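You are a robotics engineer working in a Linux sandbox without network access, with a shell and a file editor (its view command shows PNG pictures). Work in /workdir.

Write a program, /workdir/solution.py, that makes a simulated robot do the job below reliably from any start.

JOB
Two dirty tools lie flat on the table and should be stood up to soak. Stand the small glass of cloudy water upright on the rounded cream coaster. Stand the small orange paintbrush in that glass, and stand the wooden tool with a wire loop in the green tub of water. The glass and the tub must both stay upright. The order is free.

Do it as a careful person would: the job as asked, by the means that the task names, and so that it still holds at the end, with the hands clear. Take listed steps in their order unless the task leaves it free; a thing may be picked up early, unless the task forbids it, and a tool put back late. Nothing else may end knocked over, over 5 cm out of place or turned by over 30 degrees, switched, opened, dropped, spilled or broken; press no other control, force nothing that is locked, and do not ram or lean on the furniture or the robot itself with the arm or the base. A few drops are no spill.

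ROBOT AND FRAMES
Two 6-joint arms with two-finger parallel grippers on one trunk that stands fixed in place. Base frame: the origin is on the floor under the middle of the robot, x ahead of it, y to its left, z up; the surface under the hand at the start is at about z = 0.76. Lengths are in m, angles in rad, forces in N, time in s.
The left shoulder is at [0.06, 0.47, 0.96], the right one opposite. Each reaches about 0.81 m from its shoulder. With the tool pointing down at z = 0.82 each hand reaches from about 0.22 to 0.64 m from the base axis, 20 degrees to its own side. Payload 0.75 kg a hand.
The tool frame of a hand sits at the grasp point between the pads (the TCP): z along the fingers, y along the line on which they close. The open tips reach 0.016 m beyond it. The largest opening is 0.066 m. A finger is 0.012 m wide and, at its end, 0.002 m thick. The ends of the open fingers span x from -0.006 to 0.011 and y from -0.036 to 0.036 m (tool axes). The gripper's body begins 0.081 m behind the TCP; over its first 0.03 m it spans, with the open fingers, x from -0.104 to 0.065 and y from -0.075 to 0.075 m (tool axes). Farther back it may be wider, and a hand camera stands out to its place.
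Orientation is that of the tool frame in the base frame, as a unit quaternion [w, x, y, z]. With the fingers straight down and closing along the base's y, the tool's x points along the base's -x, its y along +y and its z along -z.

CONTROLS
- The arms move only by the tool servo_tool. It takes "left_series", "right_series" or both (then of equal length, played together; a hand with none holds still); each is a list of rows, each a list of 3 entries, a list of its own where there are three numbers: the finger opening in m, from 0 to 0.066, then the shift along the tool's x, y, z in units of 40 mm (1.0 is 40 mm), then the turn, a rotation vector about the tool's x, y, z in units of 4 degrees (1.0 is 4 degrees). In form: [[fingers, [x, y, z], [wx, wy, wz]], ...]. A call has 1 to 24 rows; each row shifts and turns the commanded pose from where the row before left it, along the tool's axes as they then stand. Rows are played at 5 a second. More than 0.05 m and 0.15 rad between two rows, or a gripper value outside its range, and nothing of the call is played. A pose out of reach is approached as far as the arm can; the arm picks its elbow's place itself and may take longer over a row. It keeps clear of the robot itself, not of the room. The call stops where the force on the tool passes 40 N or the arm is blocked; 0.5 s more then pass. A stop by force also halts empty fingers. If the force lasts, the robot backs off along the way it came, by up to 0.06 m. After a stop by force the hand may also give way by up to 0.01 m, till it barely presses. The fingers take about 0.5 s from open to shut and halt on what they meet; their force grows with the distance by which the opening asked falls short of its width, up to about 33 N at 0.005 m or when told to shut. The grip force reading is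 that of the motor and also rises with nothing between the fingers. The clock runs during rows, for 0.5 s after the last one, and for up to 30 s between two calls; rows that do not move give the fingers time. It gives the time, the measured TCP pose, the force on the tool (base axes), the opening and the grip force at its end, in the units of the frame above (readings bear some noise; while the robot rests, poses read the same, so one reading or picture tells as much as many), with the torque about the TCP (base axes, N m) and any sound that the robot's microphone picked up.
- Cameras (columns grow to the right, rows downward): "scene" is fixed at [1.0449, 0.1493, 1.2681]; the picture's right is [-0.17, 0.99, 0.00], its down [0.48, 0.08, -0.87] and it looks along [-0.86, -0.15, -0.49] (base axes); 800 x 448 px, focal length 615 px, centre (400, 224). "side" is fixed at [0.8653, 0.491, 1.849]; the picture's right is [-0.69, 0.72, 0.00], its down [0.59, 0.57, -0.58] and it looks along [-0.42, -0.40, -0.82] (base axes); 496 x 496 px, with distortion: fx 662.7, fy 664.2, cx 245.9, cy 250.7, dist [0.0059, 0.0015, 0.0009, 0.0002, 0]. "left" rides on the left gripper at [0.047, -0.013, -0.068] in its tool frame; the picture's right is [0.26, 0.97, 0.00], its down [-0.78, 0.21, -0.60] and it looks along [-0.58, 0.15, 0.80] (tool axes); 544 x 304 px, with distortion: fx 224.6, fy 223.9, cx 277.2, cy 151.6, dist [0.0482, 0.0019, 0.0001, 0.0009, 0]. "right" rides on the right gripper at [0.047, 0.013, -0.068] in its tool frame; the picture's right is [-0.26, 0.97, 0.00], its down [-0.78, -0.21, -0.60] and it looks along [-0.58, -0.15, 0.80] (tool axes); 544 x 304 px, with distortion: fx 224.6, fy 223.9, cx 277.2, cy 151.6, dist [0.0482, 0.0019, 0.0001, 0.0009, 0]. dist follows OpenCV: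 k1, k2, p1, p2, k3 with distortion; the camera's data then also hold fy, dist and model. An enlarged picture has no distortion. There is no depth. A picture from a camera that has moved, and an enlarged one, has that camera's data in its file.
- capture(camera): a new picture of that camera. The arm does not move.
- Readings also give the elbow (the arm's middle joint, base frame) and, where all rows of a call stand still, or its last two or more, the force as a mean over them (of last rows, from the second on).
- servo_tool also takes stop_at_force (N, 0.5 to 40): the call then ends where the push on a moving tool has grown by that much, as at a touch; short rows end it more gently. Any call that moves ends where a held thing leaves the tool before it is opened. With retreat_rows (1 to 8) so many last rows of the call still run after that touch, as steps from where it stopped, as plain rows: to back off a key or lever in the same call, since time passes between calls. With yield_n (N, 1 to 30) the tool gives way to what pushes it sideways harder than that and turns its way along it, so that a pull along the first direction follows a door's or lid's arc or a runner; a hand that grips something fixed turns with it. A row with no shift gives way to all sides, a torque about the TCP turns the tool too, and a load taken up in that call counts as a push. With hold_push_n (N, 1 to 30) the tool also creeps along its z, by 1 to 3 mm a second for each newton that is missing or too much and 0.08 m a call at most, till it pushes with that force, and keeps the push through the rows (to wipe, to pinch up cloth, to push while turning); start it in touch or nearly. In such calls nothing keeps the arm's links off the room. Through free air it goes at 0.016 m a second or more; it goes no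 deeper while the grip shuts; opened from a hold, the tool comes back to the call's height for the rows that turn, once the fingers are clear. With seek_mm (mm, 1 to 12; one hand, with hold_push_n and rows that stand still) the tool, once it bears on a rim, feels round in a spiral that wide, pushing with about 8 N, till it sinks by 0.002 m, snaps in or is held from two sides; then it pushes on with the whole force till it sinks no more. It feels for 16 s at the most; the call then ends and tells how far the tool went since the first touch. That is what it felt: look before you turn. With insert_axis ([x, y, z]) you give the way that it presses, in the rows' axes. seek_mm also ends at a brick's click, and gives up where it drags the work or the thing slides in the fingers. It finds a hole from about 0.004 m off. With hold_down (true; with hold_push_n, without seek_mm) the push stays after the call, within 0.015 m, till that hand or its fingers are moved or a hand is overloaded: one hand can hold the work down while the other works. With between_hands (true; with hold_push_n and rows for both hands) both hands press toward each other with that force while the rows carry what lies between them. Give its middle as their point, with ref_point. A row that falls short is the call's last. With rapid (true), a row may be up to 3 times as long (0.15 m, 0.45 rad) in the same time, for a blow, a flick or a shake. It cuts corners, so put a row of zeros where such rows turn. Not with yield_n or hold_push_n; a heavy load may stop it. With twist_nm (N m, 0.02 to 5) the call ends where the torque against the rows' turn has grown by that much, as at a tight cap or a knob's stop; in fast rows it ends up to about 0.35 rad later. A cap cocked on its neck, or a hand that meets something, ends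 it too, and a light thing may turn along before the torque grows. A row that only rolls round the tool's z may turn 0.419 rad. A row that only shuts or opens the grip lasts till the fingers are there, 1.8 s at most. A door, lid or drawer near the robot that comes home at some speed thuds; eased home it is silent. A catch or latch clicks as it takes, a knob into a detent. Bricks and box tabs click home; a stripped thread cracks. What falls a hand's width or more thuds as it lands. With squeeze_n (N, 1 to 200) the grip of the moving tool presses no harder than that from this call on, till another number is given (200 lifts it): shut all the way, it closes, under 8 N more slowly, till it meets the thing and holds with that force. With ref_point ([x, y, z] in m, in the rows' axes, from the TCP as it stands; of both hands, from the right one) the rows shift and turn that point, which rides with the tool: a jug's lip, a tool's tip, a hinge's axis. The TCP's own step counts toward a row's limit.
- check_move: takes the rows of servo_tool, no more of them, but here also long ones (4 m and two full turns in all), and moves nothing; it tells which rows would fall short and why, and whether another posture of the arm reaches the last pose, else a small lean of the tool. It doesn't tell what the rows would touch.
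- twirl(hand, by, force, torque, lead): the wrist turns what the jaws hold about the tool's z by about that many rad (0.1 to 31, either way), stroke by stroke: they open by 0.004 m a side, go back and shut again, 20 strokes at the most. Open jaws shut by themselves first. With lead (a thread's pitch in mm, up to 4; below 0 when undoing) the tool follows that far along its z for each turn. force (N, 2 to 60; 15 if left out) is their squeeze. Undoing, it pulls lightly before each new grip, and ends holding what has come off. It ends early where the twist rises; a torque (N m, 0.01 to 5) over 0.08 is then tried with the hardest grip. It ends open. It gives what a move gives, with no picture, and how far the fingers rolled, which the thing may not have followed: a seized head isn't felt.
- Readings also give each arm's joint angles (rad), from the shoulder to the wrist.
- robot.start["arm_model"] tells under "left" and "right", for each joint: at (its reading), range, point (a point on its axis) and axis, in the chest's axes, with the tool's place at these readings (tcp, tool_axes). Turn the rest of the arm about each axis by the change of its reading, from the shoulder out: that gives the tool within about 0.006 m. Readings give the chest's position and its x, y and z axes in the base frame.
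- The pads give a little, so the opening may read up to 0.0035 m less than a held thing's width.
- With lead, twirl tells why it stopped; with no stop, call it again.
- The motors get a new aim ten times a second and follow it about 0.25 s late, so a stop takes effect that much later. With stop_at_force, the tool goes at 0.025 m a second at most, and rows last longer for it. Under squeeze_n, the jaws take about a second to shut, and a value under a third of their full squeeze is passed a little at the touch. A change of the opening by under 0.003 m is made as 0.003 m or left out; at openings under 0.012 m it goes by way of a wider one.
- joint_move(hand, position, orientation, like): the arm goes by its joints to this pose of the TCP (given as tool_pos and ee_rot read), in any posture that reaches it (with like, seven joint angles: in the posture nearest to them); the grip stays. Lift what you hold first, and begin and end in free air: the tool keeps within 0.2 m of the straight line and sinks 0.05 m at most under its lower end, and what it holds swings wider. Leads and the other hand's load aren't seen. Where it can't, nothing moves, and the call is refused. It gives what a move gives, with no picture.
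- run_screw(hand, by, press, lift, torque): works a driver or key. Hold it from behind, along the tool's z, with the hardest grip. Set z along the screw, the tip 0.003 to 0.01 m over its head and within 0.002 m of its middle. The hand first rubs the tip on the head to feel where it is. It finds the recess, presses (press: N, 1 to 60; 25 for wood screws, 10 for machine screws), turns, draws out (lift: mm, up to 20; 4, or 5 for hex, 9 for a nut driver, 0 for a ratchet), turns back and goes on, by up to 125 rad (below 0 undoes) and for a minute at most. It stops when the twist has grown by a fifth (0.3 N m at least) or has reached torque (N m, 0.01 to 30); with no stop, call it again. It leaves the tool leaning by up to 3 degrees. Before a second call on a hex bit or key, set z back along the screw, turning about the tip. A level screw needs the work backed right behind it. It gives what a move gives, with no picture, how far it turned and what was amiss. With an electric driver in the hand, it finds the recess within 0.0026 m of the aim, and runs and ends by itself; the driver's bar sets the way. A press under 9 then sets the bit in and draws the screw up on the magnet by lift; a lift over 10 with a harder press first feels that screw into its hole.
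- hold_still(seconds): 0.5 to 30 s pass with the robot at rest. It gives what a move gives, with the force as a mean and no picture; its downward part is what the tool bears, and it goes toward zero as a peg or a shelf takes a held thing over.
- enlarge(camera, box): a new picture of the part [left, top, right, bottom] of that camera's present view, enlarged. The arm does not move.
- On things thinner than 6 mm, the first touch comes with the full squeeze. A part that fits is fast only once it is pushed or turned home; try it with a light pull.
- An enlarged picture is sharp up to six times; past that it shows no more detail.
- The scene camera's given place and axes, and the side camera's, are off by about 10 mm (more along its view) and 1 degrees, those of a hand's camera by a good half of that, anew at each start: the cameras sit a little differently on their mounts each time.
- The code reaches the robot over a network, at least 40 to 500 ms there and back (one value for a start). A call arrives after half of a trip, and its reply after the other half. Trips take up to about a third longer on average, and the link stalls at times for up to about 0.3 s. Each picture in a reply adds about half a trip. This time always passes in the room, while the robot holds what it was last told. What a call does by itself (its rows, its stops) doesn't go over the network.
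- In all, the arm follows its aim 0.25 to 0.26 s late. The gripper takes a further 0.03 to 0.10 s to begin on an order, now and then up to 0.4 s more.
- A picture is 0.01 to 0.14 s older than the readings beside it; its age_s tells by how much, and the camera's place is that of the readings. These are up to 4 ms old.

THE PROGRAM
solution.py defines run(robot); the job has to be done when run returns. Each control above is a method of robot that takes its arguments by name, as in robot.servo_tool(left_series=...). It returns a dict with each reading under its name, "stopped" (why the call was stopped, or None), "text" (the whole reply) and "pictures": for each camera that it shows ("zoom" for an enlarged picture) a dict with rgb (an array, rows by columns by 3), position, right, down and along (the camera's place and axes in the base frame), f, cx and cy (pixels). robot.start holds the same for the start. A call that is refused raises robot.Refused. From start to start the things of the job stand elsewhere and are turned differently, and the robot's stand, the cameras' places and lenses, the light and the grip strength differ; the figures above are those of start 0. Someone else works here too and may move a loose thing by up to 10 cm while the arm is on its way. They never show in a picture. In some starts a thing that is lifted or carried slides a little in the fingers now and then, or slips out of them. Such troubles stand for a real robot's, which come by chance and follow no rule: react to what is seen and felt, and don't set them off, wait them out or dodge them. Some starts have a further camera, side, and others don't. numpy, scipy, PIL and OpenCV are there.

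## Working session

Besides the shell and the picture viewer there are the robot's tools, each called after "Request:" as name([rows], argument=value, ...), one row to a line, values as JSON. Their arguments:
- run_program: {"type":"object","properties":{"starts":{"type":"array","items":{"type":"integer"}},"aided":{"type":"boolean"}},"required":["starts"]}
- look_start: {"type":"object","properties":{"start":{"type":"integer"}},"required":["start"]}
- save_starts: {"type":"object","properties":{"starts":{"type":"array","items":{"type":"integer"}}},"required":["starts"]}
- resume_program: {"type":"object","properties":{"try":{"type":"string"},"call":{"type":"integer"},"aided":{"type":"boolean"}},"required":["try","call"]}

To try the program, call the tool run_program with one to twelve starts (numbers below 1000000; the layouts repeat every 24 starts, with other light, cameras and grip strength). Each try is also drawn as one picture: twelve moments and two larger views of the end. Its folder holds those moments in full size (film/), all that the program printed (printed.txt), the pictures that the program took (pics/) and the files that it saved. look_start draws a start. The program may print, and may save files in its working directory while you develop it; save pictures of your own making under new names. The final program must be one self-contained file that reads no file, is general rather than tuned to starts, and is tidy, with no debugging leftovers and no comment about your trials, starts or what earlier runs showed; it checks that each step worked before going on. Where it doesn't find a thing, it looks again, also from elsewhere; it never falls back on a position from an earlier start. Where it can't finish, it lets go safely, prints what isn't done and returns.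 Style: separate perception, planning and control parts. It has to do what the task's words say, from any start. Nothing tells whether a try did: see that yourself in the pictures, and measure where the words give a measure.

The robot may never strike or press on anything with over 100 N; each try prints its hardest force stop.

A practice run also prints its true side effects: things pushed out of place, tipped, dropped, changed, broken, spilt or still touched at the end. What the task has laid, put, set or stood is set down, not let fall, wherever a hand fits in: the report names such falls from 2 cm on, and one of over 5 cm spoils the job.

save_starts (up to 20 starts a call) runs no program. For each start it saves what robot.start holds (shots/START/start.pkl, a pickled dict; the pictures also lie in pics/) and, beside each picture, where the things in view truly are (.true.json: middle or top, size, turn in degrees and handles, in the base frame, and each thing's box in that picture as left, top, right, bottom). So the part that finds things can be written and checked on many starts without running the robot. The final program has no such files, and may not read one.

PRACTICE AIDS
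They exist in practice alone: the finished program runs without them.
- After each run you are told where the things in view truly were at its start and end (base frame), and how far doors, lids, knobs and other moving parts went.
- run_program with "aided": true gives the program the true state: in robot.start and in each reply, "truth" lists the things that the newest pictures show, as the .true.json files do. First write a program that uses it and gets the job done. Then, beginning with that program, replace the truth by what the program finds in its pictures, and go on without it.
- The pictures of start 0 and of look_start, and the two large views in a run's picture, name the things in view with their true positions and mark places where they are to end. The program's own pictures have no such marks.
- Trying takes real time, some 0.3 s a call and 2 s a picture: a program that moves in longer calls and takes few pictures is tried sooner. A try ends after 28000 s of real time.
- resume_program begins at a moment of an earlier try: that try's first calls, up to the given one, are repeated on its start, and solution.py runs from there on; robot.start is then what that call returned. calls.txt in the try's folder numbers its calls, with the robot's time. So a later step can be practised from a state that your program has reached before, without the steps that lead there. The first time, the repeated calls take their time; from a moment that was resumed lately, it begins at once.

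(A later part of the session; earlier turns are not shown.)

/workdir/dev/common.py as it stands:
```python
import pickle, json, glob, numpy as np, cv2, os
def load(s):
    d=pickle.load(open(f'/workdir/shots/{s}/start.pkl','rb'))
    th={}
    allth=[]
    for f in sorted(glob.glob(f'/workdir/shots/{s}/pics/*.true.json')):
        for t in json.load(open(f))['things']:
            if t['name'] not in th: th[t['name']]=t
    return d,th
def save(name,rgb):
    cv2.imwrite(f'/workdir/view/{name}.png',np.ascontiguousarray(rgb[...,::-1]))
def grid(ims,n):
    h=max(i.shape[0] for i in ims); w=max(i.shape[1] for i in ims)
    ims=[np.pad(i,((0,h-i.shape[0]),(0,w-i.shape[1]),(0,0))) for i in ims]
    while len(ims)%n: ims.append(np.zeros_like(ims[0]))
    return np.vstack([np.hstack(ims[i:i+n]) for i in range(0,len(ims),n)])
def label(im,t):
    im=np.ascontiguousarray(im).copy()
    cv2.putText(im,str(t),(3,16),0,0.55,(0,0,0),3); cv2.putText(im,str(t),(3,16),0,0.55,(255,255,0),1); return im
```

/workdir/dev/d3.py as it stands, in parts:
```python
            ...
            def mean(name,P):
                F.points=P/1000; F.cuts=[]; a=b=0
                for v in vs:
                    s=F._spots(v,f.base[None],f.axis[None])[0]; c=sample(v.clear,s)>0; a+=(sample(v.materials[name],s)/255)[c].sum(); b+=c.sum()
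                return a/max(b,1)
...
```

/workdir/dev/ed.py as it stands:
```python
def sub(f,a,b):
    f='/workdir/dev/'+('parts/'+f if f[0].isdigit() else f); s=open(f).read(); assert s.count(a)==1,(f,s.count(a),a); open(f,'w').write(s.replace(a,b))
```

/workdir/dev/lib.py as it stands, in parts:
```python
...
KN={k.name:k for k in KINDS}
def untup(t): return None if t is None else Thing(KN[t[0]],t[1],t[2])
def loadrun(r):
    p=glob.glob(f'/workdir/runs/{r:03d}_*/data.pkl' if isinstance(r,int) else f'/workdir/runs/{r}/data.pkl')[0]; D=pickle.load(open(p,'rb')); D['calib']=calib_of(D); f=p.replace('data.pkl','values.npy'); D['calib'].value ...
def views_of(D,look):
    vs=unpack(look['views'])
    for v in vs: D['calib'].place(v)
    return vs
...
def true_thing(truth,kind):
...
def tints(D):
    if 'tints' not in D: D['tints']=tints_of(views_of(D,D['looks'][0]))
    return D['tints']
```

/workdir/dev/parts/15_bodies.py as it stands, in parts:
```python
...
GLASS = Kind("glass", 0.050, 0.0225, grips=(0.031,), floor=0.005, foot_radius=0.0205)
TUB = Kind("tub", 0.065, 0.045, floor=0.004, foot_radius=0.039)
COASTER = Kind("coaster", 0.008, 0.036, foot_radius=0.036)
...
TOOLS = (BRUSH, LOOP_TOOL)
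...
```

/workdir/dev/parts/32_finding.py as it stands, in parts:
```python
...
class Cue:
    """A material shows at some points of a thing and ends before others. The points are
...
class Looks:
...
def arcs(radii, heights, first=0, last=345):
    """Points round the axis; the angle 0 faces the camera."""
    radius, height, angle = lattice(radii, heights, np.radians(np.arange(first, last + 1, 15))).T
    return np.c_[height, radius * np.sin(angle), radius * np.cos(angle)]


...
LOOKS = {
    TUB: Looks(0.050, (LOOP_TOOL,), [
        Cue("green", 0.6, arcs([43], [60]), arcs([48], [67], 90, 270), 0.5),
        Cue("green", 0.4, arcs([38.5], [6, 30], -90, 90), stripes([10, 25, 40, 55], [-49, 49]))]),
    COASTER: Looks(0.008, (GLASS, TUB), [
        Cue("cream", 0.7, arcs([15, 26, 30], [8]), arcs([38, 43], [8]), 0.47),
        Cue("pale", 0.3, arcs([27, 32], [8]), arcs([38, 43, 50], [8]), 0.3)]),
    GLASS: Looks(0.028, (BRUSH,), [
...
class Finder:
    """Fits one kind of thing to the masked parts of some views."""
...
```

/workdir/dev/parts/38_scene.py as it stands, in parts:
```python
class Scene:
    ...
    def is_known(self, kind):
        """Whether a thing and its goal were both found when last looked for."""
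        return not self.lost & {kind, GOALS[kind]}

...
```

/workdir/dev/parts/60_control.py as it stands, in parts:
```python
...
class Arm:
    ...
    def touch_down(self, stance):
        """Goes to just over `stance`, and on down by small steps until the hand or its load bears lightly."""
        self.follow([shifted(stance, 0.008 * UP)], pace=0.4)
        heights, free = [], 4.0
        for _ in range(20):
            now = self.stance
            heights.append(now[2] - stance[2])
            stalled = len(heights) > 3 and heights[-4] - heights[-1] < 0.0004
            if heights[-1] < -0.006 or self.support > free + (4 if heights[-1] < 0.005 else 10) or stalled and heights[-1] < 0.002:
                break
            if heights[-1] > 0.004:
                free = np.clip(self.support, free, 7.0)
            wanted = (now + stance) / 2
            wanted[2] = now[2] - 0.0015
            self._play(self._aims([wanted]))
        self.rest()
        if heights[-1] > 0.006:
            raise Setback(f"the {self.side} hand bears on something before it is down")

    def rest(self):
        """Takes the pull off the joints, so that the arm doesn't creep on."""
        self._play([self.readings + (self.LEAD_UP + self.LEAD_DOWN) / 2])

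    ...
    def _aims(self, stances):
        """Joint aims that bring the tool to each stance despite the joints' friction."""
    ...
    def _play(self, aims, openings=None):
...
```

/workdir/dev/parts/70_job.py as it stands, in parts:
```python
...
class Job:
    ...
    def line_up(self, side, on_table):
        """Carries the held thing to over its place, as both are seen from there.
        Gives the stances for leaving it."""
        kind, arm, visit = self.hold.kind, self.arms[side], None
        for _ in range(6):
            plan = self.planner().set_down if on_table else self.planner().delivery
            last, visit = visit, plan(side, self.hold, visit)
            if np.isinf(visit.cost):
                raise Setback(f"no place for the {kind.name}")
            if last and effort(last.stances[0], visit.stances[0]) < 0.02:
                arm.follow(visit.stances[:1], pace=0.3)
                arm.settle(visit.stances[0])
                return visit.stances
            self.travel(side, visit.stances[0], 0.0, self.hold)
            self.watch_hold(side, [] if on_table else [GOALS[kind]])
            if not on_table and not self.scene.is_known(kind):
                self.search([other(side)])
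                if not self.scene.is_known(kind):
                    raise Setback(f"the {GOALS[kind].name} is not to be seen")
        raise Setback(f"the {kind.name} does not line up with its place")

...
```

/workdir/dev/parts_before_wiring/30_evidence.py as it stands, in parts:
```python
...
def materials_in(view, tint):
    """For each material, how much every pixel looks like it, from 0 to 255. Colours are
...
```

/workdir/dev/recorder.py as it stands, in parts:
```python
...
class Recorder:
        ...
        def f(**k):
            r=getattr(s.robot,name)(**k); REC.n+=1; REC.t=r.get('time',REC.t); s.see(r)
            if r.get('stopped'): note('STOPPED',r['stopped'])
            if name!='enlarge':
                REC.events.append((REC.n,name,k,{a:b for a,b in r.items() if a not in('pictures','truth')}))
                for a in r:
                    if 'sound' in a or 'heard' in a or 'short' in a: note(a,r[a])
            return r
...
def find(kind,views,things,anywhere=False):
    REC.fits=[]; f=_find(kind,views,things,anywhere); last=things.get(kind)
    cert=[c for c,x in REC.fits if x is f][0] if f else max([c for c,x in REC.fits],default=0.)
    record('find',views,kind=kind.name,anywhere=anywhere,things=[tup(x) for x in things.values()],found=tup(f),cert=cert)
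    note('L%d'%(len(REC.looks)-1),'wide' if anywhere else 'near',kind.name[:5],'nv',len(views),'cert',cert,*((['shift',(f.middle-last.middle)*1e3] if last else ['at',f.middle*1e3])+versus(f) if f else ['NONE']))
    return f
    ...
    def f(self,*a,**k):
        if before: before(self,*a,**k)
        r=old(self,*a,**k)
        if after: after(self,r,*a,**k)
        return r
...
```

View /workdir/view/j.png

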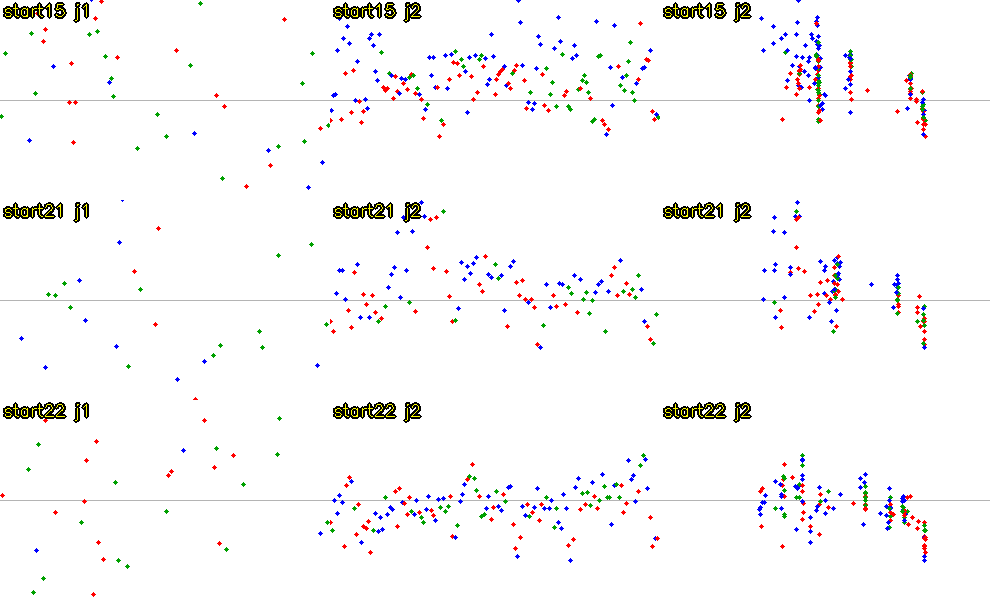

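```bash
cd /workdir/dev && export OMP_NUM_THREADS=1 OPENBLAS_NUM_THREADS=1; python3 - <<'P'
from ed import sub
sub('60_control.py','''            self._play(self._aims([wanted]))
        self.rest()
''','''            self._play(self._aims([wanted]))
''')
P
cat > c2.py <<'P'
from lib import *
import lib,sys
V={'old':LOOKS[COASTER].cues,
 'a':[Cue("cream",0.7,arcs([15,26,31],[8]),arcs([44,47],[8]),0.47),Cue("pale",0.3,arcs([30,33.5],[8]),arcs([44,50],[8]),0.3)],
 'b':[Cue("cream",0.6,arcs([15,26,30,32.5],[8]),arcs([43,47],[8]),0.47),Cue("pale",0.4,arcs([32,34],[8]),arcs([43,50],[8]),0.3)],
 'c':[Cue("cream",0.6,arcs([24,30,32.5],[8]),arcs([41,45],[8]),0.47),Cue("pale",0.4,arcs([32,34.5],[8]),arcs([41,47],[8]),0.3)]}
def ev(r):
    D=loadrun(r); out=[]; tn=tints(D); L=D['looks']
    ge=[untup(l['found']).base-true_thing(l['truth'],GLASS).base for l in L if l.get('kind')=='glass' and l['found'] and true_thing(l['truth'],GLASS).base[2]>0.765]
    off=np.median(ge,0); done=0
    for i,l in enumerate(L):
        if l.get('kind')!='coaster' or done>=3: continue
        done+=1; vs=views_of(D,l)
        for v in vs: v.materials=materials_in(v,tn[v.camera])
        things={KN[t[0]]:untup(t) for t in l['things']}
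        if i<5: things={TUB:things[TUB]}
        elif i<11: things[COASTER]=untup(L[1]['found'])
        for name,cues in V.items():
            LOOKS[COASTER]=Looks(0.008,(GLASS,TUB),cues); C=[]; old=Finder.certainty
            def cert(s,t): c=old(s,t); C.append((c,t)); return c
            Finder.certainty=cert; f=find(COASTER,vs,things,l['anywhere']); Finder.certainty=old; t=true_thing(l['truth'],COASTER)
            out.append((name,done,np.linalg.norm((f.base-t.base-off)[:2])*1e3 if f else 99,max(c for c,x in C if np.linalg.norm(x.base-t.base)<0.02),max([c for c,x in C if np.linalg.norm(x.base-t.base)>0.03],default=0)))
    return out
if __name__=='__main__':
    from multiprocessing import Pool
    cv2.setNumThreads(1)
    with Pool(2) as p: R=sum(p.map(ev,[os.path.basename(x) for x in sorted(glob.glob('/workdir/runs/01[45]_*'))],1),[])
    for name in V:
        for d in (1,2,3):
            X=np.array([x[2:] for x in R if x[:2]==(name,d)]); print(name,d,'err mean %.1f max %.1f cert min %.2f mean %.2f false max %.2f'%(X[:,0].mean(),X[:,0].max(),X[:,1].min(),X[:,1].mean(),X[:,2].max()))
P
time python3 c2.py
```

```text
old 1 err mean 2.7 max 3.6 cert min 1.50 mean 1.82 false max 0.00
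old 2 err mean 3.2 max 7.1 cert min 0.61 mean 1.02 false max 0.41
old 3 err mean 3.2 max 5.0 cert min 0.77 mean 1.04 false max 0.40
a 1 err mean 1.3 max 2.3 cert min 1.53 mean 1.84 false max 0.00
a 2 err mean 1.5 max 7.0 cert min 0.66 mean 1.06 false max 0.42
a 3 err mean 2.5 max 4.5 cert min 0.88 mean 1.10 false max 0.43
b 1 err mean 1.3 max 2.1 cert min 1.47 mean 1.76 false max 0.00
b 2 err mean 1.7 max 6.9 cert min 0.71 mean 1.03 false max 0.35
b 3 err mean 2.2 max 5.4 cert min 0.83 mean 1.09 false max 0.42
c 1 err mean 1.7 max 3.1 cert min 1.43 mean 1.74 false max 0.00
c 2 err mean 2.0 max 4.6 cert min 0.72 mean 1.08 false max 0.34
c 3 err mean 2.2 max 4.5 cert min 0.88 mean 1.13 false max 0.46
real	1m29.525s
user	2m54.805s
sys	0m0.649s
```

```bash
cd /workdir/dev && python3 - <<'P'
from ed import sub
sub('32_finding.py','''        Cue("cream", 0.7, arcs([15, 26, 30], [8]), arcs([38, 43], [8]), 0.47),
        Cue("pale", 0.3, arcs([27, 32], [8]), arcs([38, 43, 50], [8]), 0.3)]),''','''        Cue("cream", 0.6, arcs([24, 30, 32.5], [8]), arcs([42, 46], [8]), 0.47),
        Cue("pale", 0.4, arcs([32, 34.5], [8]), arcs([42, 48], [8]), 0.3)]),''')
sub('70_job.py','''                if not self.scene.is_known(kind):
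                    raise''','''                # A coaster that shows nowhere else is hidden under the glass.
                if kind in TOOLS and not self.scene.is_known(kind):
                    raise''')
P
./build.sh recorder.py
```

```text
unused: ['_time']
```

Request:
run_program(starts=[120,121,122,123,124,125,126,127,128,129], aided=true)

```text
start 120: the program ran to its end; ended at 417 s after 367 calls; force stops 0; side effects: none; picture: runs/016_start120/film.png
truly, at the start (base frame, m): small glass middle [0.574, -0.072, 0.785], turned -102.0 degrees; round clay coaster middle [0.3, -0.037, 0.764], turned 163.0 degrees; small paintbrush middle [0.458, -0.107, 0.762], turned 39.0 degrees; wire loop tool middle [0.341, -0.2, 0.766], turned -19.0 degrees; clay reclaim tub middle [0.551, 0.215, 0.793], turned 170.0 degrees; clear plastic film middle [0.388, 0.201, 0.773], its own corners [[0.304, 0.271, 0.76], [0.291, 0.151, 0.76], [0.472, 0.131, 0.76], [0.486, 0.248, 0.76]], 99% lying open; clear parts tray middle [0.386, 0.195, 0.769], turned -90.0 degrees; instruction leaflet middle [0.377, 0.189, 0.76], its own corners [[0.288, 0.247, 0.76], [0.308, 0.109, 0.76], [0.466, 0.132, 0.76], [0.446, 0.27, 0.76]], 100% lying open; used paper towel middle [0.344, 0.397, 0.765], its own corners [[0.296, 0.428, 0.763], [0.341, 0.34, 0.765], [0.392, 0.366, 0.763], [0.347, 0.454, 0.764]], 100% lying open; used paper towel middle [0.334, 0.421, 0.77], its own corners [[0.289, 0.483, 0.769], [0.352, 0.345, 0.768], [0.379, 0.359, 0.771], [0.316, 0.497, 0.771]], 90% lying open; lid middle [0.672, 0.209, 0.88], turned -96.0 degrees; clay mould tube middle [0.521, 0.395, 0.784], turned -90.0 degrees; vitamin bottle middle [0.672, 0.209, 0.823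], turned -96.0 degrees; vase shaping guide middle [0.366, 0.467, 0.767], turned -90.0 degrees; wheel speed dial middle [0.412, 0.481, 0.799], turned to 0.0 degrees (shut 0.0, open 180.0); cardboard box middle [0.426, 0.486, 0.801], turned -71.0 degrees
truly, at the end (base frame, m): small glass middle [0.304, -0.038, 0.793], turned -132.0 degrees; round clay coaster middle [0.3, -0.037, 0.764], turned 163.0 degrees; small paintbrush middle [0.296, -0.032, 0.81], turned -43.0 degrees; wire loop tool middle [0.558, 0.233, 0.813], turned -113.0 degrees; clay reclaim tub middle [0.551, 0.215, 0.793], turned 170.0 degrees; wheel head middle [0.408, 0.546, 0.841], turned -90.0 degrees; wheel speed dial middle [0.412, 0.481, 0.799], turned to 0.0 degrees (shut 0.0, open 180.0); wheel spindle middle [0.408, 0.546, 0.832], turned to -0.0 degrees (shut 0.0, open 360.0); used paper towel middle [0.334, 0.421, 0.77], its own corners [[0.289, 0.483, 0.769], [0.352, 0.345, 0.768], [0.379, 0.359, 0.771], [0.316, 0.497, 0.771]], 90% lying open; used paper towel middle [0.344, 0.397, 0.765], its own corners [[0.296, 0.428, 0.763], [0.341, 0.34, 0.765], [0.392, 0.366, 0.763], [0.347, 0.454, 0.764]], 100% lying open; splash pan middle [0.408, 0.546, 0.827], turned -79.0 degrees; cardboard box middle [0.426, 0.486, 0.801], turned -71.0 degrees; vase shaping guide middle [0.366, 0.467, 0.767], turned -90.0 degrees; bowl shaping guide middle [0.381, 0.482, 0.767], turned -90.0 degrees; mini pottery wheel middle [0.408, 0.546, 0.796], turned -79.0 degrees; smeared foil scrap middle [0.291, 0.529, 0.764], its own corners [[0.269, 0.557, 0.763], [0.275, 0.497, 0.763], [0.313, 0.501, 0.763], [0.307, 0.561, 0.763]], 100% lying open
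truly, parts that move: wheel speed dial turns from 0 (shut) to 180 (open) degrees: 0 at the start, 0 to 0 on the way, 0 at the end; wheel spindle turns from 0 (shut) to 360 (open) degrees: -0 at the start, -0 to -0 on the way, -0 at the end

start 121: the program ran to its end; ended at 425 s after 417 calls; force stops 0; side effects: none; picture: runs/016_start121/film.png
truly, at the start (base frame, m): small glass middle [0.444, -0.017, 0.785], turned -85.0 degrees; round clay coaster middle [0.293, 0.039, 0.764], turned -94.0 degrees; small paintbrush middle [0.446, -0.124, 0.762], turned 72.0 degrees; wire loop tool middle [0.306, -0.051, 0.766], turned -179.0 degrees; clay reclaim tub middle [0.544, 0.066, 0.793], turned 164.0 degrees; clear plastic film middle [0.388, 0.201, 0.773], its own corners [[0.304, 0.271, 0.76], [0.291, 0.151, 0.76], [0.472, 0.131, 0.76], [0.486, 0.248, 0.76]], 99% lying open; clear parts tray middle [0.386, 0.195, 0.769], turned -90.0 degrees; instruction leaflet middle [0.377, 0.189, 0.76], its own corners [[0.288, 0.247, 0.76], [0.308, 0.109, 0.76], [0.466, 0.132, 0.76], [0.446, 0.27, 0.76]], 100% lying open; lid middle [0.672, 0.209, 0.88], turned -96.0 degrees; used paper towel middle [0.344, 0.397, 0.765], its own corners [[0.296, 0.427, 0.763], [0.342, 0.34, 0.765], [0.392, 0.366, 0.763], [0.347, 0.454, 0.764]], 100% lying open; used paper towel middle [0.335, 0.421, 0.77], its own corners [[0.29, 0.483, 0.769], [0.352, 0.345, 0.768], [0.379, 0.359, 0.771], [0.317, 0.497, 0.771]], 90% lying open; vitamin bottle middle [0.672, 0.209, 0.823], turned -96.0 degrees; vase shaping guide middle [0.366, 0.467, 0.767], turned -90.0 degrees; wheel speed dial middle [0.412, 0.481, 0.799], turned to 0.0 degrees (shut 0.0, open 180.0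); cardboard box middle [0.426, 0.486, 0.801], turned -71.0 degrees; clay press middle [0.538, 0.421, 0.788], turned -71.0 degrees
truly, at the end (base frame, m): small glass middle [0.291, 0.041, 0.793], turned -85.0 degrees; round clay coaster middle [0.293, 0.039, 0.764], turned -94.0 degrees; small paintbrush middle [0.285, 0.049, 0.81], turned -46.0 degrees; wire loop tool middle [0.563, 0.066, 0.813], turned 178.0 degrees; clay reclaim tub middle [0.544, 0.066, 0.793], turned 164.0 degrees; wheel head middle [0.408, 0.546, 0.841], turned -90.0 degrees; wheel spindle middle [0.408, 0.546, 0.832], turned to -0.0 degrees (shut 0.0, open 360.0); wheel speed dial middle [0.412, 0.481, 0.799], turned to 0.0 degrees (shut 0.0, open 180.0); used paper towel middle [0.335, 0.421, 0.77], its own corners [[0.29, 0.483, 0.769], [0.352, 0.345, 0.768], [0.379, 0.359, 0.771], [0.317, 0.497, 0.771]], 90% lying open; splash pan middle [0.408, 0.546, 0.827], turned -79.0 degrees; used paper towel middle [0.344, 0.397, 0.765], its own corners [[0.296, 0.427, 0.763], [0.342, 0.34, 0.765], [0.392, 0.366, 0.763], [0.347, 0.454, 0.764]], 100% lying open; cardboard box middle [0.426, 0.486, 0.801], turned -71.0 degrees; vase shaping guide middle [0.366, 0.467, 0.767], turned -90.0 degrees; bowl shaping guide middle [0.381, 0.481, 0.767], turned -90.0 degrees; mini pottery wheel middle [0.408, 0.546, 0.796], turned -79.0 degrees; smeared foil scrap middle [0.291, 0.529, 0.764], its own corners [[0.269, 0.557, 0.763], [0.275, 0.497, 0.763], [0.313, 0.501, 0.763], [0.307, 0.561, 0.763]], 100% lying open
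truly, parts that move: wheel speed dial turns from 0 (shut) to 180 (open) degrees: 0 at the start, 0 to 0 on the way, 0 at the end; wheel spindle turns from 0 (shut) to 360 (open) degrees: -0 at the start, -0 to -0 on the way, -0 at the end
Trying again: the right arm stopped: stopped in row 19 (right hand): the held thing left the tool; the commanded pose is now the measured one.

start 122: the program ran to its end; ended at 583 s after 481 calls; force stops 0; side effects: none; picture: runs/016_start122/film.png
truly, at the start (base frame, m): small glass middle [0.353, -0.03, 0.785], turned -176.0 degrees; round clay coaster middle [0.384, 0.115, 0.764], turned 74.0 degrees; small paintbrush middle [0.47, -0.054, 0.762], turned -160.0 degrees; wire loop tool middle [0.321, -0.136, 0.766], turned 44.0 degrees; clay reclaim tub middle [0.565, 0.049, 0.793], turned -130.0 degrees; clear plastic film middle [0.338, 0.251, 0.773], its own corners [[0.254, 0.321, 0.76], [0.241, 0.201, 0.76], [0.422, 0.181, 0.76], [0.436, 0.298, 0.76]], 99% lying open; clear parts tray middle [0.336, 0.245, 0.769], turned -90.0 degrees; instruction leaflet middle [0.327, 0.239, 0.76], its own corners [[0.238, 0.297, 0.76], [0.258, 0.159, 0.76], [0.416, 0.182, 0.76], [0.396, 0.32, 0.76]], 100% lying open; lid middle [0.622, 0.259, 0.88], turned -96.0 degrees
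truly, at the end (base frame, m): small glass middle [0.383, 0.112, 0.793], turned -176.0 degrees; round clay coaster middle [0.384, 0.115, 0.764], turned 74.0 degrees; small paintbrush middle [0.392, 0.117, 0.81], turned -151.0 degrees; wire loop tool middle [0.576, 0.033, 0.813], turned 128.0 degrees; clay reclaim tub middle [0.565, 0.049, 0.793], turned -130.0 degrees; wheel speed dial middle [0.362, 0.531, 0.799], turned to 0.0 degrees (shut 0.0, open 180.0); used paper towel middle [0.294, 0.447, 0.765], its own corners [[0.246, 0.478, 0.763], [0.291, 0.39, 0.765], [0.342, 0.416, 0.763], [0.297, 0.504, 0.764]], 100% lying open; wheel head middle [0.358, 0.596, 0.841], turned -90.0 degrees; used paper towel middle [0.284, 0.471, 0.77], its own corners [[0.239, 0.533, 0.769], [0.302, 0.395, 0.768], [0.329, 0.409, 0.771], [0.266, 0.547, 0.771]], 90% lying open; cardboard box middle [0.376, 0.536, 0.801], turned -71.0 degrees; clear plastic film middle [0.338, 0.251, 0.773], its own corners [[0.254, 0.321, 0.76], [0.241, 0.201, 0.76], [0.422, 0.181, 0.76], [0.436, 0.298, 0.76]], 99% lying open; clay mould tube middle [0.471, 0.445, 0.784], turned -90.0 degrees; splash pan middle [0.358, 0.596, 0.827], turned -79.0 degrees; vase shaping guide middle [0.316, 0.517, 0.767], turned -90.0 degrees; clear parts tray middle [0.336, 0.245, 0.769], turned -90.0 degrees; bowl shaping guide middle [0.331, 0.532, 0.767], turned -90.0 degrees
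truly, parts that move: wheel speed dial turns from 0 (shut) to 180 (open) degrees: 0 at the start, 0 to 0 on the way, 0 at the end; tea light carton lid turns from 0 (shut) to 170 (open) degrees: -0 at the start, -0 to -0 on the way, -0 at the end
Trying again: the wire loop tool is not where it was.

start 123: the program ran to its end; ended at 398 s after 406 calls; force stops 0; side effects: none; picture: runs/016_start123/film.png
truly, at the start (base frame, m): small glass middle [0.482, -0.057, 0.785], turned -53.0 degrees; round clay coaster middle [0.34, 0.113, 0.764], turned 82.0 degrees; small paintbrush middle [0.389, 0.011, 0.762], turned 90.0 degrees; wire loop tool middle [0.303, -0.042, 0.766], turned 31.0 degrees; clay reclaim tub middle [0.565, 0.13, 0.793], turned 137.0 degrees; clear plastic film middle [0.338, 0.251, 0.773], its own corners [[0.254, 0.321, 0.76], [0.241, 0.201, 0.76], [0.422, 0.181, 0.76], [0.436, 0.298, 0.76]], 99% lying open; clear parts tray middle [0.336, 0.245, 0.769], turned -90.0 degrees; instruction leaflet middle [0.327, 0.239, 0.76], its own corners [[0.238, 0.297, 0.76], [0.258, 0.159, 0.76], [0.416, 0.182, 0.76], [0.396, 0.32, 0.76]], 100% lying open; lid middle [0.622, 0.259, 0.88], turned -96.0 degrees; vitamin bottle middle [0.622, 0.259, 0.823], turned -96.0 degrees; clay mould tube middle [0.471, 0.445, 0.784], turned -90.0 degrees; used paper towel middle [0.294, 0.447, 0.765], its own corners [[0.246, 0.477, 0.763], [0.292, 0.39, 0.765], [0.342, 0.416, 0.763], [0.297, 0.504, 0.764]], 100% lying open; used paper towel middle [0.285, 0.471, 0.77], its own corners [[0.24, 0.533, 0.769], [0.302, 0.395, 0.768], [0.329, 0.409, 0.771], [0.267, 0.547, 0.771]], 90% lying open; clay press middle [0.488, 0.471, 0.788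], turned -71.0 degrees; torn foil strip middle [0.544, 0.512, 0.832], turned -90.0 degrees; sticky note pad middle [0.701, 0.26, 0.784], turned -95.0 degrees
truly, at the end (base frame, m): small glass middle [0.343, 0.112, 0.793], turned -68.0 degrees; round clay coaster middle [0.34, 0.113, 0.764], turned 82.0 degrees; small paintbrush middle [0.352, 0.116, 0.81], turned -164.0 degrees; wire loop tool middle [0.572, 0.11, 0.814], turned 105.0 degrees; clay reclaim tub middle [0.565, 0.13, 0.793], turned 137.0 degrees; wheel speed dial middle [0.362, 0.531, 0.799], turned to 0.0 degrees (shut 0.0, open 180.0); wheel head middle [0.358, 0.596, 0.841], turned -90.0 degrees; used paper towel middle [0.294, 0.447, 0.765], its own corners [[0.246, 0.477, 0.763], [0.292, 0.39, 0.765], [0.342, 0.416, 0.763], [0.297, 0.504, 0.764]], 100% lying open; used paper towel middle [0.285, 0.471, 0.77], its own corners [[0.24, 0.533, 0.769], [0.302, 0.395, 0.768], [0.329, 0.409, 0.771], [0.267, 0.547, 0.771]], 90% lying open; cardboard box middle [0.376, 0.536, 0.801], turned -71.0 degrees; splash pan middle [0.358, 0.596, 0.827], turned -79.0 degrees; clear plastic film middle [0.338, 0.251, 0.773], its own corners [[0.254, 0.321, 0.76], [0.241, 0.201, 0.76], [0.422, 0.181, 0.76], [0.436, 0.298, 0.76]], 99% lying open; clay mould tube middle [0.471, 0.445, 0.784], turned -90.0 degrees; vase shaping guide middle [0.316, 0.517, 0.767], turned -90.0 degrees; clear parts tray middle [0.336, 0.245, 0.769], turned -90.0 degrees; bowl shaping guide middle [0.331, 0.531, 0.767], turned -90.0 degrees
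truly, parts that move: wheel speed dial turns from 0 (shut) to 180 (open) degrees: 0 at the start, 0 to 0 on the way, 0 at the end; wheel spindle turns from 0 (shut) to 360 (open) degrees: -0 at the start, -0 to -0 on the way, -0 at the end
Trying again: the wire loop tool is not where it was.

start 124: the program ran to its end; ended at 482 s after 366 calls; force stops 0; side effects: none; picture: runs/016_start124/film.png
truly, at the start (base frame, m): small glass middle [0.507, -0.033, 0.785], turned 37.0 degrees; round clay coaster middle [0.283, 0.115, 0.764], turned -163.0 degrees; small paintbrush middle [0.399, -0.163, 0.762], turned -57.0 degrees; wire loop tool middle [0.296, -0.12, 0.766], turned 49.0 degrees; clay reclaim tub middle [0.554, 0.142, 0.793], turned 179.0 degrees; clear plastic film middle [0.338, 0.251, 0.773], its own corners [[0.254, 0.321, 0.76], [0.241, 0.201, 0.76], [0.422, 0.181, 0.76], [0.436, 0.298, 0.76]], 99% lying open; clear parts tray middle [0.336, 0.245, 0.769], turned -90.0 degrees; instruction leaflet middle [0.327, 0.239, 0.76], its own corners [[0.238, 0.297, 0.76], [0.258, 0.159, 0.76], [0.416, 0.182, 0.76], [0.396, 0.32, 0.76]], 100% lying open; lid middle [0.622, 0.259, 0.88], turned -96.0 degrees
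truly, at the end (base frame, m): small glass middle [0.285, 0.112, 0.793], turned 67.0 degrees; round clay coaster middle [0.283, 0.115, 0.764], turned -163.0 degrees; small paintbrush middle [0.281, 0.121, 0.81], turned -60.0 degrees; wire loop tool middle [0.56, 0.122, 0.814], turned 103.0 degrees; clay reclaim tub middle [0.554, 0.142, 0.793], turned 179.0 degrees; wheel speed dial middle [0.362, 0.531, 0.799], turned to 0.0 degrees (shut 0.0, open 180.0); wheel head middle [0.358, 0.596, 0.841], turned -90.0 degrees; used paper towel middle [0.294, 0.447, 0.765], its own corners [[0.246, 0.478, 0.763], [0.291, 0.39, 0.765], [0.342, 0.416, 0.763], [0.297, 0.504, 0.764]], 100% lying open; used paper towel middle [0.284, 0.471, 0.77], its own corners [[0.239, 0.533, 0.769], [0.302, 0.395, 0.768], [0.329, 0.409, 0.771], [0.266, 0.547, 0.771]], 90% lying open; wheel spindle middle [0.358, 0.596, 0.832], turned to -0.0 degrees (shut 0.0, open 360.0); cardboard box middle [0.376, 0.536, 0.801], turned -71.0 degrees; clay mould tube middle [0.471, 0.445, 0.784], turned -90.0 degrees; splash pan middle [0.358, 0.596, 0.827], turned -79.0 degrees; clear plastic film middle [0.338, 0.251, 0.773], its own corners [[0.254, 0.321, 0.76], [0.241, 0.201, 0.76], [0.422, 0.181, 0.76], [0.436, 0.298, 0.76]], 99% lying open; vase shaping guide middle [0.316, 0.517, 0.767], turned -90.0 degrees; clear parts tray middle [0.336, 0.245, 0.769], turned -90.0 degrees
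truly, parts that move: wheel speed dial turns from 0 (shut) to 180 (open) degrees: 0 at the start, 0 to 0 on the way, 0 at the end; wheel spindle turns from 0 (shut) to 360 (open) degrees: -0 at the start, -0 to -0 on the way, -0 at the end

start 125: the program ran to its end; ended at 513 s after 424 calls; force stops 1, the hardest at 40 N; side effects: none; picture: runs/016_start125/film.png
truly, at the start (base frame, m): small glass middle [0.387, -0.063, 0.785], turned -17.0 degrees; round clay coaster middle [0.292, 0.111, 0.764], turned 13.0 degrees; small paintbrush middle [0.488, -0.05, 0.762], turned -151.0 degrees; wire loop tool middle [0.25, -0.137, 0.766], turned 96.0 degrees; clay reclaim tub middle [0.42, 0.097, 0.793], turned 113.0 degrees; clear plastic film middle [0.338, 0.251, 0.773], its own corners [[0.254, 0.321, 0.76], [0.241, 0.201, 0.76], [0.422, 0.181, 0.76], [0.436, 0.298, 0.76]], 99% lying open; clear parts tray middle [0.336, 0.245, 0.769], turned -90.0 degrees; instruction leaflet middle [0.327, 0.239, 0.76], its own corners [[0.238, 0.297, 0.76], [0.258, 0.159, 0.76], [0.416, 0.182, 0.76], [0.396, 0.32, 0.76]], 100% lying open; lid middle [0.622, 0.259, 0.88], turned -96.0 degrees; vitamin bottle middle [0.622, 0.259, 0.823], turned -96.0 degrees; used paper towel middle [0.294, 0.447, 0.765], its own corners [[0.246, 0.478, 0.763], [0.291, 0.39, 0.765], [0.342, 0.416, 0.763], [0.297, 0.504, 0.764]], 100% lying open; clay mould tube middle [0.471, 0.445, 0.784], turned -90.0 degrees
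truly, at the end (base frame, m): small glass middle [0.29, 0.11, 0.793], turned -18.0 degrees; round clay coaster middle [0.292, 0.111, 0.764], turned 13.0 degrees; small paintbrush middle [0.299, 0.116, 0.81], turned -150.0 degrees; wire loop tool middle [0.437, 0.107, 0.813], turned -144.0 degrees; clay reclaim tub middle [0.42, 0.097, 0.793], turned 113.0 degrees; wheel speed dial middle [0.362, 0.531, 0.799], turned to 0.0 degrees (shut 0.0, open 180.0); used paper towel middle [0.294, 0.447, 0.765], its own corners [[0.246, 0.478, 0.763], [0.291, 0.39, 0.765], [0.342, 0.416, 0.763], [0.297, 0.504, 0.764]], 100% lying open; wheel head middle [0.358, 0.596, 0.841], turned -90.0 degrees; used paper towel middle [0.284, 0.471, 0.77], its own corners [[0.239, 0.533, 0.769], [0.302, 0.395, 0.768], [0.329, 0.409, 0.771], [0.266, 0.547, 0.771]], 90% lying open; wheel spindle middle [0.358, 0.596, 0.832], turned to -0.0 degrees (shut 0.0, open 360.0); cardboard box middle [0.376, 0.536, 0.801], turned -71.0 degrees; clear plastic film middle [0.338, 0.251, 0.773], its own corners [[0.254, 0.321, 0.76], [0.241, 0.201, 0.76], [0.422, 0.181, 0.76], [0.436, 0.298, 0.76]], 99% lying open; splash pan middle [0.358, 0.596, 0.827], turned -79.0 degrees; clay mould tube middle [0.471, 0.445, 0.784], turned -90.0 degrees; vase shaping guide middle [0.316, 0.517, 0.767], turned -90.0 degrees; clear parts tray middle [0.336, 0.245, 0.769], turned -90.0 degrees
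truly, parts that move: wheel speed dial turns from 0 (shut) to 180 (open) degrees: 0 at the start, 0 to 0 on the way, 0 at the end; wheel spindle turns from 0 (shut) to 360 (open) degrees: -0 at the start, -0 to -0 on the way, -0 at the end
Trying again: the right arm stopped: stopped in row 4 (right hand): the force on the tool passed its limit at 40 N (the readings are from after the stop); the commanded pose is now the measured one.

start 126: the program ran to its end; ended at 310 s after 301 calls; force stops 0; side effects: none; picture: runs/016_start126/film.png
truly, at the start (base frame, m): small glass middle [0.452, -0.099, 0.785], turned -57.0 degrees; round clay coaster middle [0.386, 0.111, 0.764], turned -177.0 degrees; small paintbrush middle [0.423, -0.17, 0.762], turned -10.0 degrees; wire loop tool middle [0.303, -0.01, 0.766], turned 90.0 degrees; clay reclaim tub middle [0.518, 0.137, 0.793], turned -39.0 degrees; clear plastic film middle [0.338, 0.251, 0.773], its own corners [[0.254, 0.321, 0.76], [0.241, 0.201, 0.76], [0.422, 0.181, 0.76], [0.436, 0.298, 0.76]], 99% lying open; clear parts tray middle [0.336, 0.245, 0.769], turned -90.0 degrees; instruction leaflet middle [0.327, 0.239, 0.76], its own corners [[0.238, 0.297, 0.76], [0.258, 0.159, 0.76], [0.416, 0.182, 0.76], [0.396, 0.32, 0.76]], 100% lying open; lid middle [0.622, 0.259, 0.88], turned -96.0 degrees; vitamin bottle middle [0.622, 0.259, 0.823], turned -96.0 degrees; used paper towel middle [0.294, 0.447, 0.765], its own corners [[0.246, 0.477, 0.763], [0.292, 0.39, 0.765], [0.342, 0.416, 0.763], [0.297, 0.504, 0.764]], 100% lying open
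truly, at the end (base frame, m): small glass middle [0.39, 0.113, 0.793], turned -87.0 degrees; round clay coaster middle [0.386, 0.111, 0.764], turned -177.0 degrees; small paintbrush middle [0.39, 0.123, 0.81], turned -88.0 degrees; wire loop tool middle [0.537, 0.141, 0.813], turned -162.0 degrees; clay reclaim tub middle [0.518, 0.137, 0.793], turned -39.0 degrees; wheel head middle [0.358, 0.596, 0.841], turned -90.0 degrees; used paper towel middle [0.294, 0.447, 0.765], its own corners [[0.246, 0.477, 0.763], [0.292, 0.39, 0.765], [0.342, 0.416, 0.763], [0.297, 0.504, 0.764]], 100% lying open; used paper towel middle [0.285, 0.471, 0.77], its own corners [[0.24, 0.533, 0.769], [0.302, 0.395, 0.768], [0.329, 0.409, 0.771], [0.267, 0.547, 0.771]], 90% lying open; cardboard box middle [0.376, 0.536, 0.801], turned -71.0 degrees; splash pan middle [0.358, 0.596, 0.827], turned -79.0 degrees; clear plastic film middle [0.338, 0.251, 0.773], its own corners [[0.254, 0.321, 0.76], [0.241, 0.201, 0.76], [0.422, 0.181, 0.76], [0.436, 0.298, 0.76]], 99% lying open; vase shaping guide middle [0.316, 0.517, 0.767], turned -90.0 degrees; clear parts tray middle [0.336, 0.245, 0.769], turned -90.0 degrees; bowl shaping guide middle [0.331, 0.531, 0.767], turned -90.0 degrees; instruction leaflet middle [0.327, 0.239, 0.76], its own corners [[0.238, 0.297, 0.76], [0.258, 0.159, 0.76], [0.416, 0.182, 0.76], [0.396, 0.32, 0.76]], 100% lying open; torn foil strip middle [0.544, 0.512, 0.832], turned -90.0 degrees
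truly, parts that move: wheel spindle turns from 0 (shut) to 360 (open) degrees: -0 at the start, -0 to -0 on the way, -0 at the end

start 127: the program ran to its end; ended at 383 s after 396 calls; force stops 0; side effects: none; picture: runs/016_start127/film.png
truly, at the start (base frame, m): small glass middle [0.476, -0.057, 0.785], turned 23.0 degrees; round clay coaster middle [0.34, 0.099, 0.764], turned 97.0 degrees; small paintbrush middle [0.431, -0.168, 0.762], turned 32.0 degrees; wire loop tool middle [0.247, -0.09, 0.766], turned 103.0 degrees; clay reclaim tub middle [0.555, 0.087, 0.793], turned 68.0 degrees; clear plastic film middle [0.338, 0.251, 0.773], its own corners [[0.254, 0.321, 0.76], [0.241, 0.201, 0.76], [0.422, 0.181, 0.76], [0.436, 0.298, 0.76]], 99% lying open; clear parts tray middle [0.336, 0.245, 0.769], turned -90.0 degrees; instruction leaflet middle [0.327, 0.239, 0.76], its own corners [[0.238, 0.297, 0.76], [0.258, 0.159, 0.76], [0.416, 0.182, 0.76], [0.396, 0.32, 0.76]], 100% lying open; lid middle [0.622, 0.259, 0.88], turned -96.0 degrees
truly, at the end (base frame, m): small glass middle [0.34, 0.099, 0.793], turned 23.0 degrees; round clay coaster middle [0.34, 0.099, 0.764], turned 97.0 degrees; small paintbrush middle [0.338, 0.109, 0.81], turned -77.0 degrees; wire loop tool middle [0.56, 0.068, 0.814], turned 106.0 degrees; clay reclaim tub middle [0.555, 0.087, 0.793], turned 68.0 degrees; wheel speed dial middle [0.362, 0.531, 0.799], turned to 0.0 degrees (shut 0.0, open 180.0); wheel head middle [0.358, 0.596, 0.841], turned -90.0 degrees; used paper towel middle [0.294, 0.447, 0.765], its own corners [[0.246, 0.478, 0.763], [0.291, 0.39, 0.765], [0.342, 0.416, 0.763], [0.297, 0.504, 0.764]], 100% lying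 open; used paper towel middle [0.284, 0.471, 0.77], its own corners [[0.239, 0.533, 0.769], [0.302, 0.395, 0.768], [0.329, 0.409, 0.771], [0.266, 0.547, 0.771]], 90% lying open; cardboard box middle [0.376, 0.536, 0.801], turned -71.0 degrees; clay mould tube middle [0.471, 0.445, 0.784], turned -90.0 degrees; splash pan middle [0.358, 0.596, 0.827], turned -79.0 degrees; clear plastic film middle [0.338, 0.251, 0.773], its own corners [[0.254, 0.321, 0.76], [0.241, 0.201, 0.76], [0.422, 0.181, 0.76], [0.436, 0.298, 0.76]], 99% lying open; vase shaping guide middle [0.316, 0.517, 0.767], turned -90.0 degrees; clear parts tray middle [0.336, 0.245, 0.769], turned -90.0 degrees; bowl shaping guide middle [0.331, 0.532, 0.767], turned -90.0 degrees
truly, parts that move: wheel speed dial turns from 0 (shut) to 180 (open) degrees: 0 at the start, 0 to 0 on the way, 0 at the end; tea light carton lid turns from 0 (shut) to 170 (open) degrees: -0 at the start, -0 to -0 on the way, -0 at the end
Trying again: the paintbrush is not where it was.

start 128: the program ran to its end; ended at 394 s after 368 calls; force stops 0; side effects: none; picture: runs/016_start128/film.png
truly, at the start (base frame, m): small glass middle [0.536, -0.139, 0.785], turned -151.0 degrees; round clay coaster middle [0.398, 0.067, 0.764], turned -78.0 degrees; small paintbrush middle [0.447, -0.07, 0.762], turned -109.0 degrees; wire loop tool middle [0.301, -0.165, 0.766], turned 178.0 degrees; clay reclaim tub middle [0.543, 0.09, 0.793], turned -164.0 degrees; clear plastic film middle [0.388, 0.201, 0.773], its own corners [[0.304, 0.271, 0.76], [0.291, 0.151, 0.76], [0.472, 0.131, 0.76], [0.486, 0.248, 0.76]], 99% lying open; clear parts tray middle [0.386, 0.195, 0.769], turned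 -90.0 degrees; instruction leaflet middle [0.377, 0.189, 0.76], its own corners [[0.288, 0.247, 0.76], [0.308, 0.109, 0.76], [0.466, 0.132, 0.76], [0.446, 0.27, 0.76]], 100% lying open; lid middle [0.672, 0.209, 0.88], turned -96.0 degrees; used paper towel middle [0.344, 0.397, 0.765], its own corners [[0.296, 0.427, 0.763], [0.342, 0.34, 0.765], [0.392, 0.366, 0.763], [0.347, 0.454, 0.764]], 100% lying open; used paper towel middle [0.335, 0.421, 0.77], its own corners [[0.29, 0.483, 0.769], [0.352, 0.345, 0.768], [0.379, 0.359, 0.771], [0.317, 0.497, 0.771]], 90% lying open; vitamin bottle middle [0.672, 0.209, 0.823], turned -96.0 degrees; vase shaping guide middle [0.366, 0.467, 0.767], turned -90.0 degrees; wheel speed dial middle [0.412, 0.481, 0.799], turned to 0.0 degrees (shut 0.0, open 180.0); cardboard box middle [0.426, 0.486, 0.801], turned -71.0 degrees; bowl shaping guide middle [0.381, 0.481, 0.767], turned -90.0 degrees
truly, at the end (base frame, m): small glass middle [0.399, 0.066, 0.793], turned -151.0 degrees; round clay coaster middle [0.398, 0.067, 0.764], turned -78.0 degrees; small paintbrush middle [0.408, 0.07, 0.81], turned -160.0 degrees; wire loop tool middle [0.564, 0.089, 0.814], turned 180.0 degrees; clay reclaim tub middle [0.543, 0.09, 0.793], turned -164.0 degrees; wheel head middle [0.408, 0.546, 0.841], turned -90.0 degrees; wheel spindle middle [0.408, 0.546, 0.832], turned to -0.0 degrees (shut 0.0, open 360.0); used paper towel middle [0.335, 0.421, 0.77], its own corners [[0.29, 0.483, 0.769], [0.352, 0.345, 0.768], [0.379, 0.359, 0.771], [0.317, 0.497, 0.771]], 90% lying open; wheel speed dial middle [0.412, 0.481, 0.799], turned to 0.0 degrees (shut 0.0, open 180.0); used paper towel middle [0.344, 0.397, 0.765], its own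 corners [[0.296, 0.427, 0.763], [0.342, 0.34, 0.765], [0.392, 0.366, 0.763], [0.347, 0.454, 0.764]], 100% lying open; splash pan middle [0.408, 0.546, 0.827], turned -79.0 degrees; cardboard box middle [0.426, 0.486, 0.801], turned -71.0 degrees; vase shaping guide middle [0.366, 0.467, 0.767], turned -90.0 degrees; bowl shaping guide middle [0.381, 0.481, 0.767], turned -90.0 degrees; mini pottery wheel middle [0.408, 0.546, 0.796], turned -79.0 degrees; smeared foil scrap middle [0.291, 0.529, 0.764], its own corners [[0.269, 0.557, 0.763], [0.275, 0.497, 0.763], [0.313, 0.501, 0.763], [0.307, 0.561, 0.763]], 100% lying open
truly, parts that move: wheel speed dial turns from 0 (shut) to 180 (open) degrees: 0 at the start, 0 to 0 on the way, 0 at the end; wheel spindle turns from 0 (shut) to 360 (open) degrees: -0 at the start, -0 to -0 on the way, -0 at the end

start 129: the program ran to its end; ended at 700 s after 669 calls; force stops 3, the hardest at 40 N; side effects: clay tile was pushed out of place; picture: runs/016_start129/film.png
truly, at the start (base frame, m): small glass middle [0.548, -0.192, 0.785], turned -98.0 degrees; round clay coaster middle [0.328, -0.02, 0.764], turned -117.0 degrees; small paintbrush middle [0.498, -0.269, 0.762], turned 59.0 degrees; wire loop tool middle [0.316, -0.309, 0.766], turned 5.0 degrees; clay reclaim tub middle [0.556, 0.056, 0.793], turned -19.0 degrees; clear plastic film middle [0.388, 0.101, 0.773], its own corners [[0.304, 0.171, 0.76], [0.291, 0.051, 0.76], [0.472, 0.031, 0.76], [0.486, 0.148, 0.76]], 99% lying open; clear parts tray middle [0.386, 0.095, 0.769], turned -90.0 degrees; instruction leaflet middle [0.377, 0.089, 0.76], its own corners [[0.288, 0.147, 0.76], [0.308, 0.009, 0.76], [0.466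, 0.032, 0.76], [0.446, 0.17, 0.76]], 100% lying open; lid middle [0.672, 0.109, 0.88], turned -96.0 degrees; used paper towel middle [0.344, 0.297, 0.765], its own corners [[0.296, 0.328, 0.763], [0.341, 0.24, 0.765], [0.392, 0.266, 0.763], [0.347, 0.354, 0.764]], 100% lying open; used paper towel middle [0.334, 0.321, 0.77], its own corners [[0.289, 0.383, 0.769], [0.352, 0.245, 0.768], [0.379, 0.259, 0.771], [0.316, 0.397, 0.771]], 90% lying open; vitamin bottle middle [0.672, 0.109, 0.823], turned -96.0 degrees; clay mould tube middle [0.521, 0.295, 0.784], turned -90.0 degrees; wheel speed dial middle [0.412, 0.381, 0.799], turned to 0.0 degrees (shut 0.0, open 180.0); vase shaping guide middle [0.366, 0.367, 0.767], turned -90.0 degrees; cardboard box middle [0.426, 0.386, 0.801], turned -71.0 degrees
truly, at the end (base frame, m): small glass middle [0.291, 0.018, 0.793], turned -102.0 degrees; round clay coaster middle [0.288, 0.015, 0.764], turned -119.0 degrees; small paintbrush middle [0.281, 0.02, 0.81], turned -18.0 degrees; wire loop tool middle [0.564, 0.072, 0.813], turned -121.0 degrees; clay reclaim tub middle [0.555, 0.055, 0.793], turned -19.0 degrees; wheel head middle [0.408, 0.446, 0.841], turned -90.0 degrees; splash pan middle [0.408, 0.446, 0.827], turned -79.0 degrees; wheel speed dial middle [0.412, 0.381, 0.799], turned to 0.0 degrees (shut 0.0, open 180.0); mini pottery wheel middle [0.408, 0.446, 0.796], turned -79.0 degrees; cardboard box middle [0.426, 0.386, 0.801], turned -71.0 degrees; vase shaping guide middle [0.366, 0.367, 0.767], turned -90.0 degrees; used paper towel middle [0.334, 0.321, 0.77], its own corners [[0.289, 0.383, 0.769], [0.352, 0.245, 0.768], [0.379, 0.259, 0.771], [0.316, 0.397, 0.771]], 90% lying open; bowl shaping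 guide middle [0.381, 0.382, 0.767], turned -90.0 degrees; smeared foil scrap middle [0.291, 0.429, 0.764], its own corners [[0.269, 0.457, 0.763], [0.275, 0.397, 0.763], [0.313, 0.401, 0.763], [0.307, 0.461, 0.763]], 100% lying open; clay comb middle [0.34, 0.444, 0.764], turned -90.0 degrees; used paper towel middle [0.344, 0.297, 0.765], its own corners [[0.296, 0.328, 0.763], [0.341, 0.24, 0.765], [0.392, 0.266, 0.763], [0.347, 0.354, 0.764]], 100% lying open
truly, parts that move: wheel speed dial turns from 0 (shut) to 180 (open) degrees: 0 at the start, 0 to 0 on the way, 0 at the end; wheel spindle turns from 0 (shut) to 360 (open) degrees: -0 at the start, -0 to -0 on the way, -0 at the end
Trying again: no clear way for the right arm.
Trying again: the right arm stopped: stopped in row 6 (right hand): the force on the tool passed its limit at 40 N (the readings are from after the stop); the commanded pose is now the measured one.
Trying again: the right arm stopped: stopped in row 4 (right hand): the force on the tool passed its limit at 40 N (the readings are from after the stop); the commanded pose is now the measured one.
Trying again: the right arm stopped: stopped in row 5 (right hand): the force on the tool passed its limit at 40 N (the readings are from after the stop); the commanded pose is now the measured one.
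```

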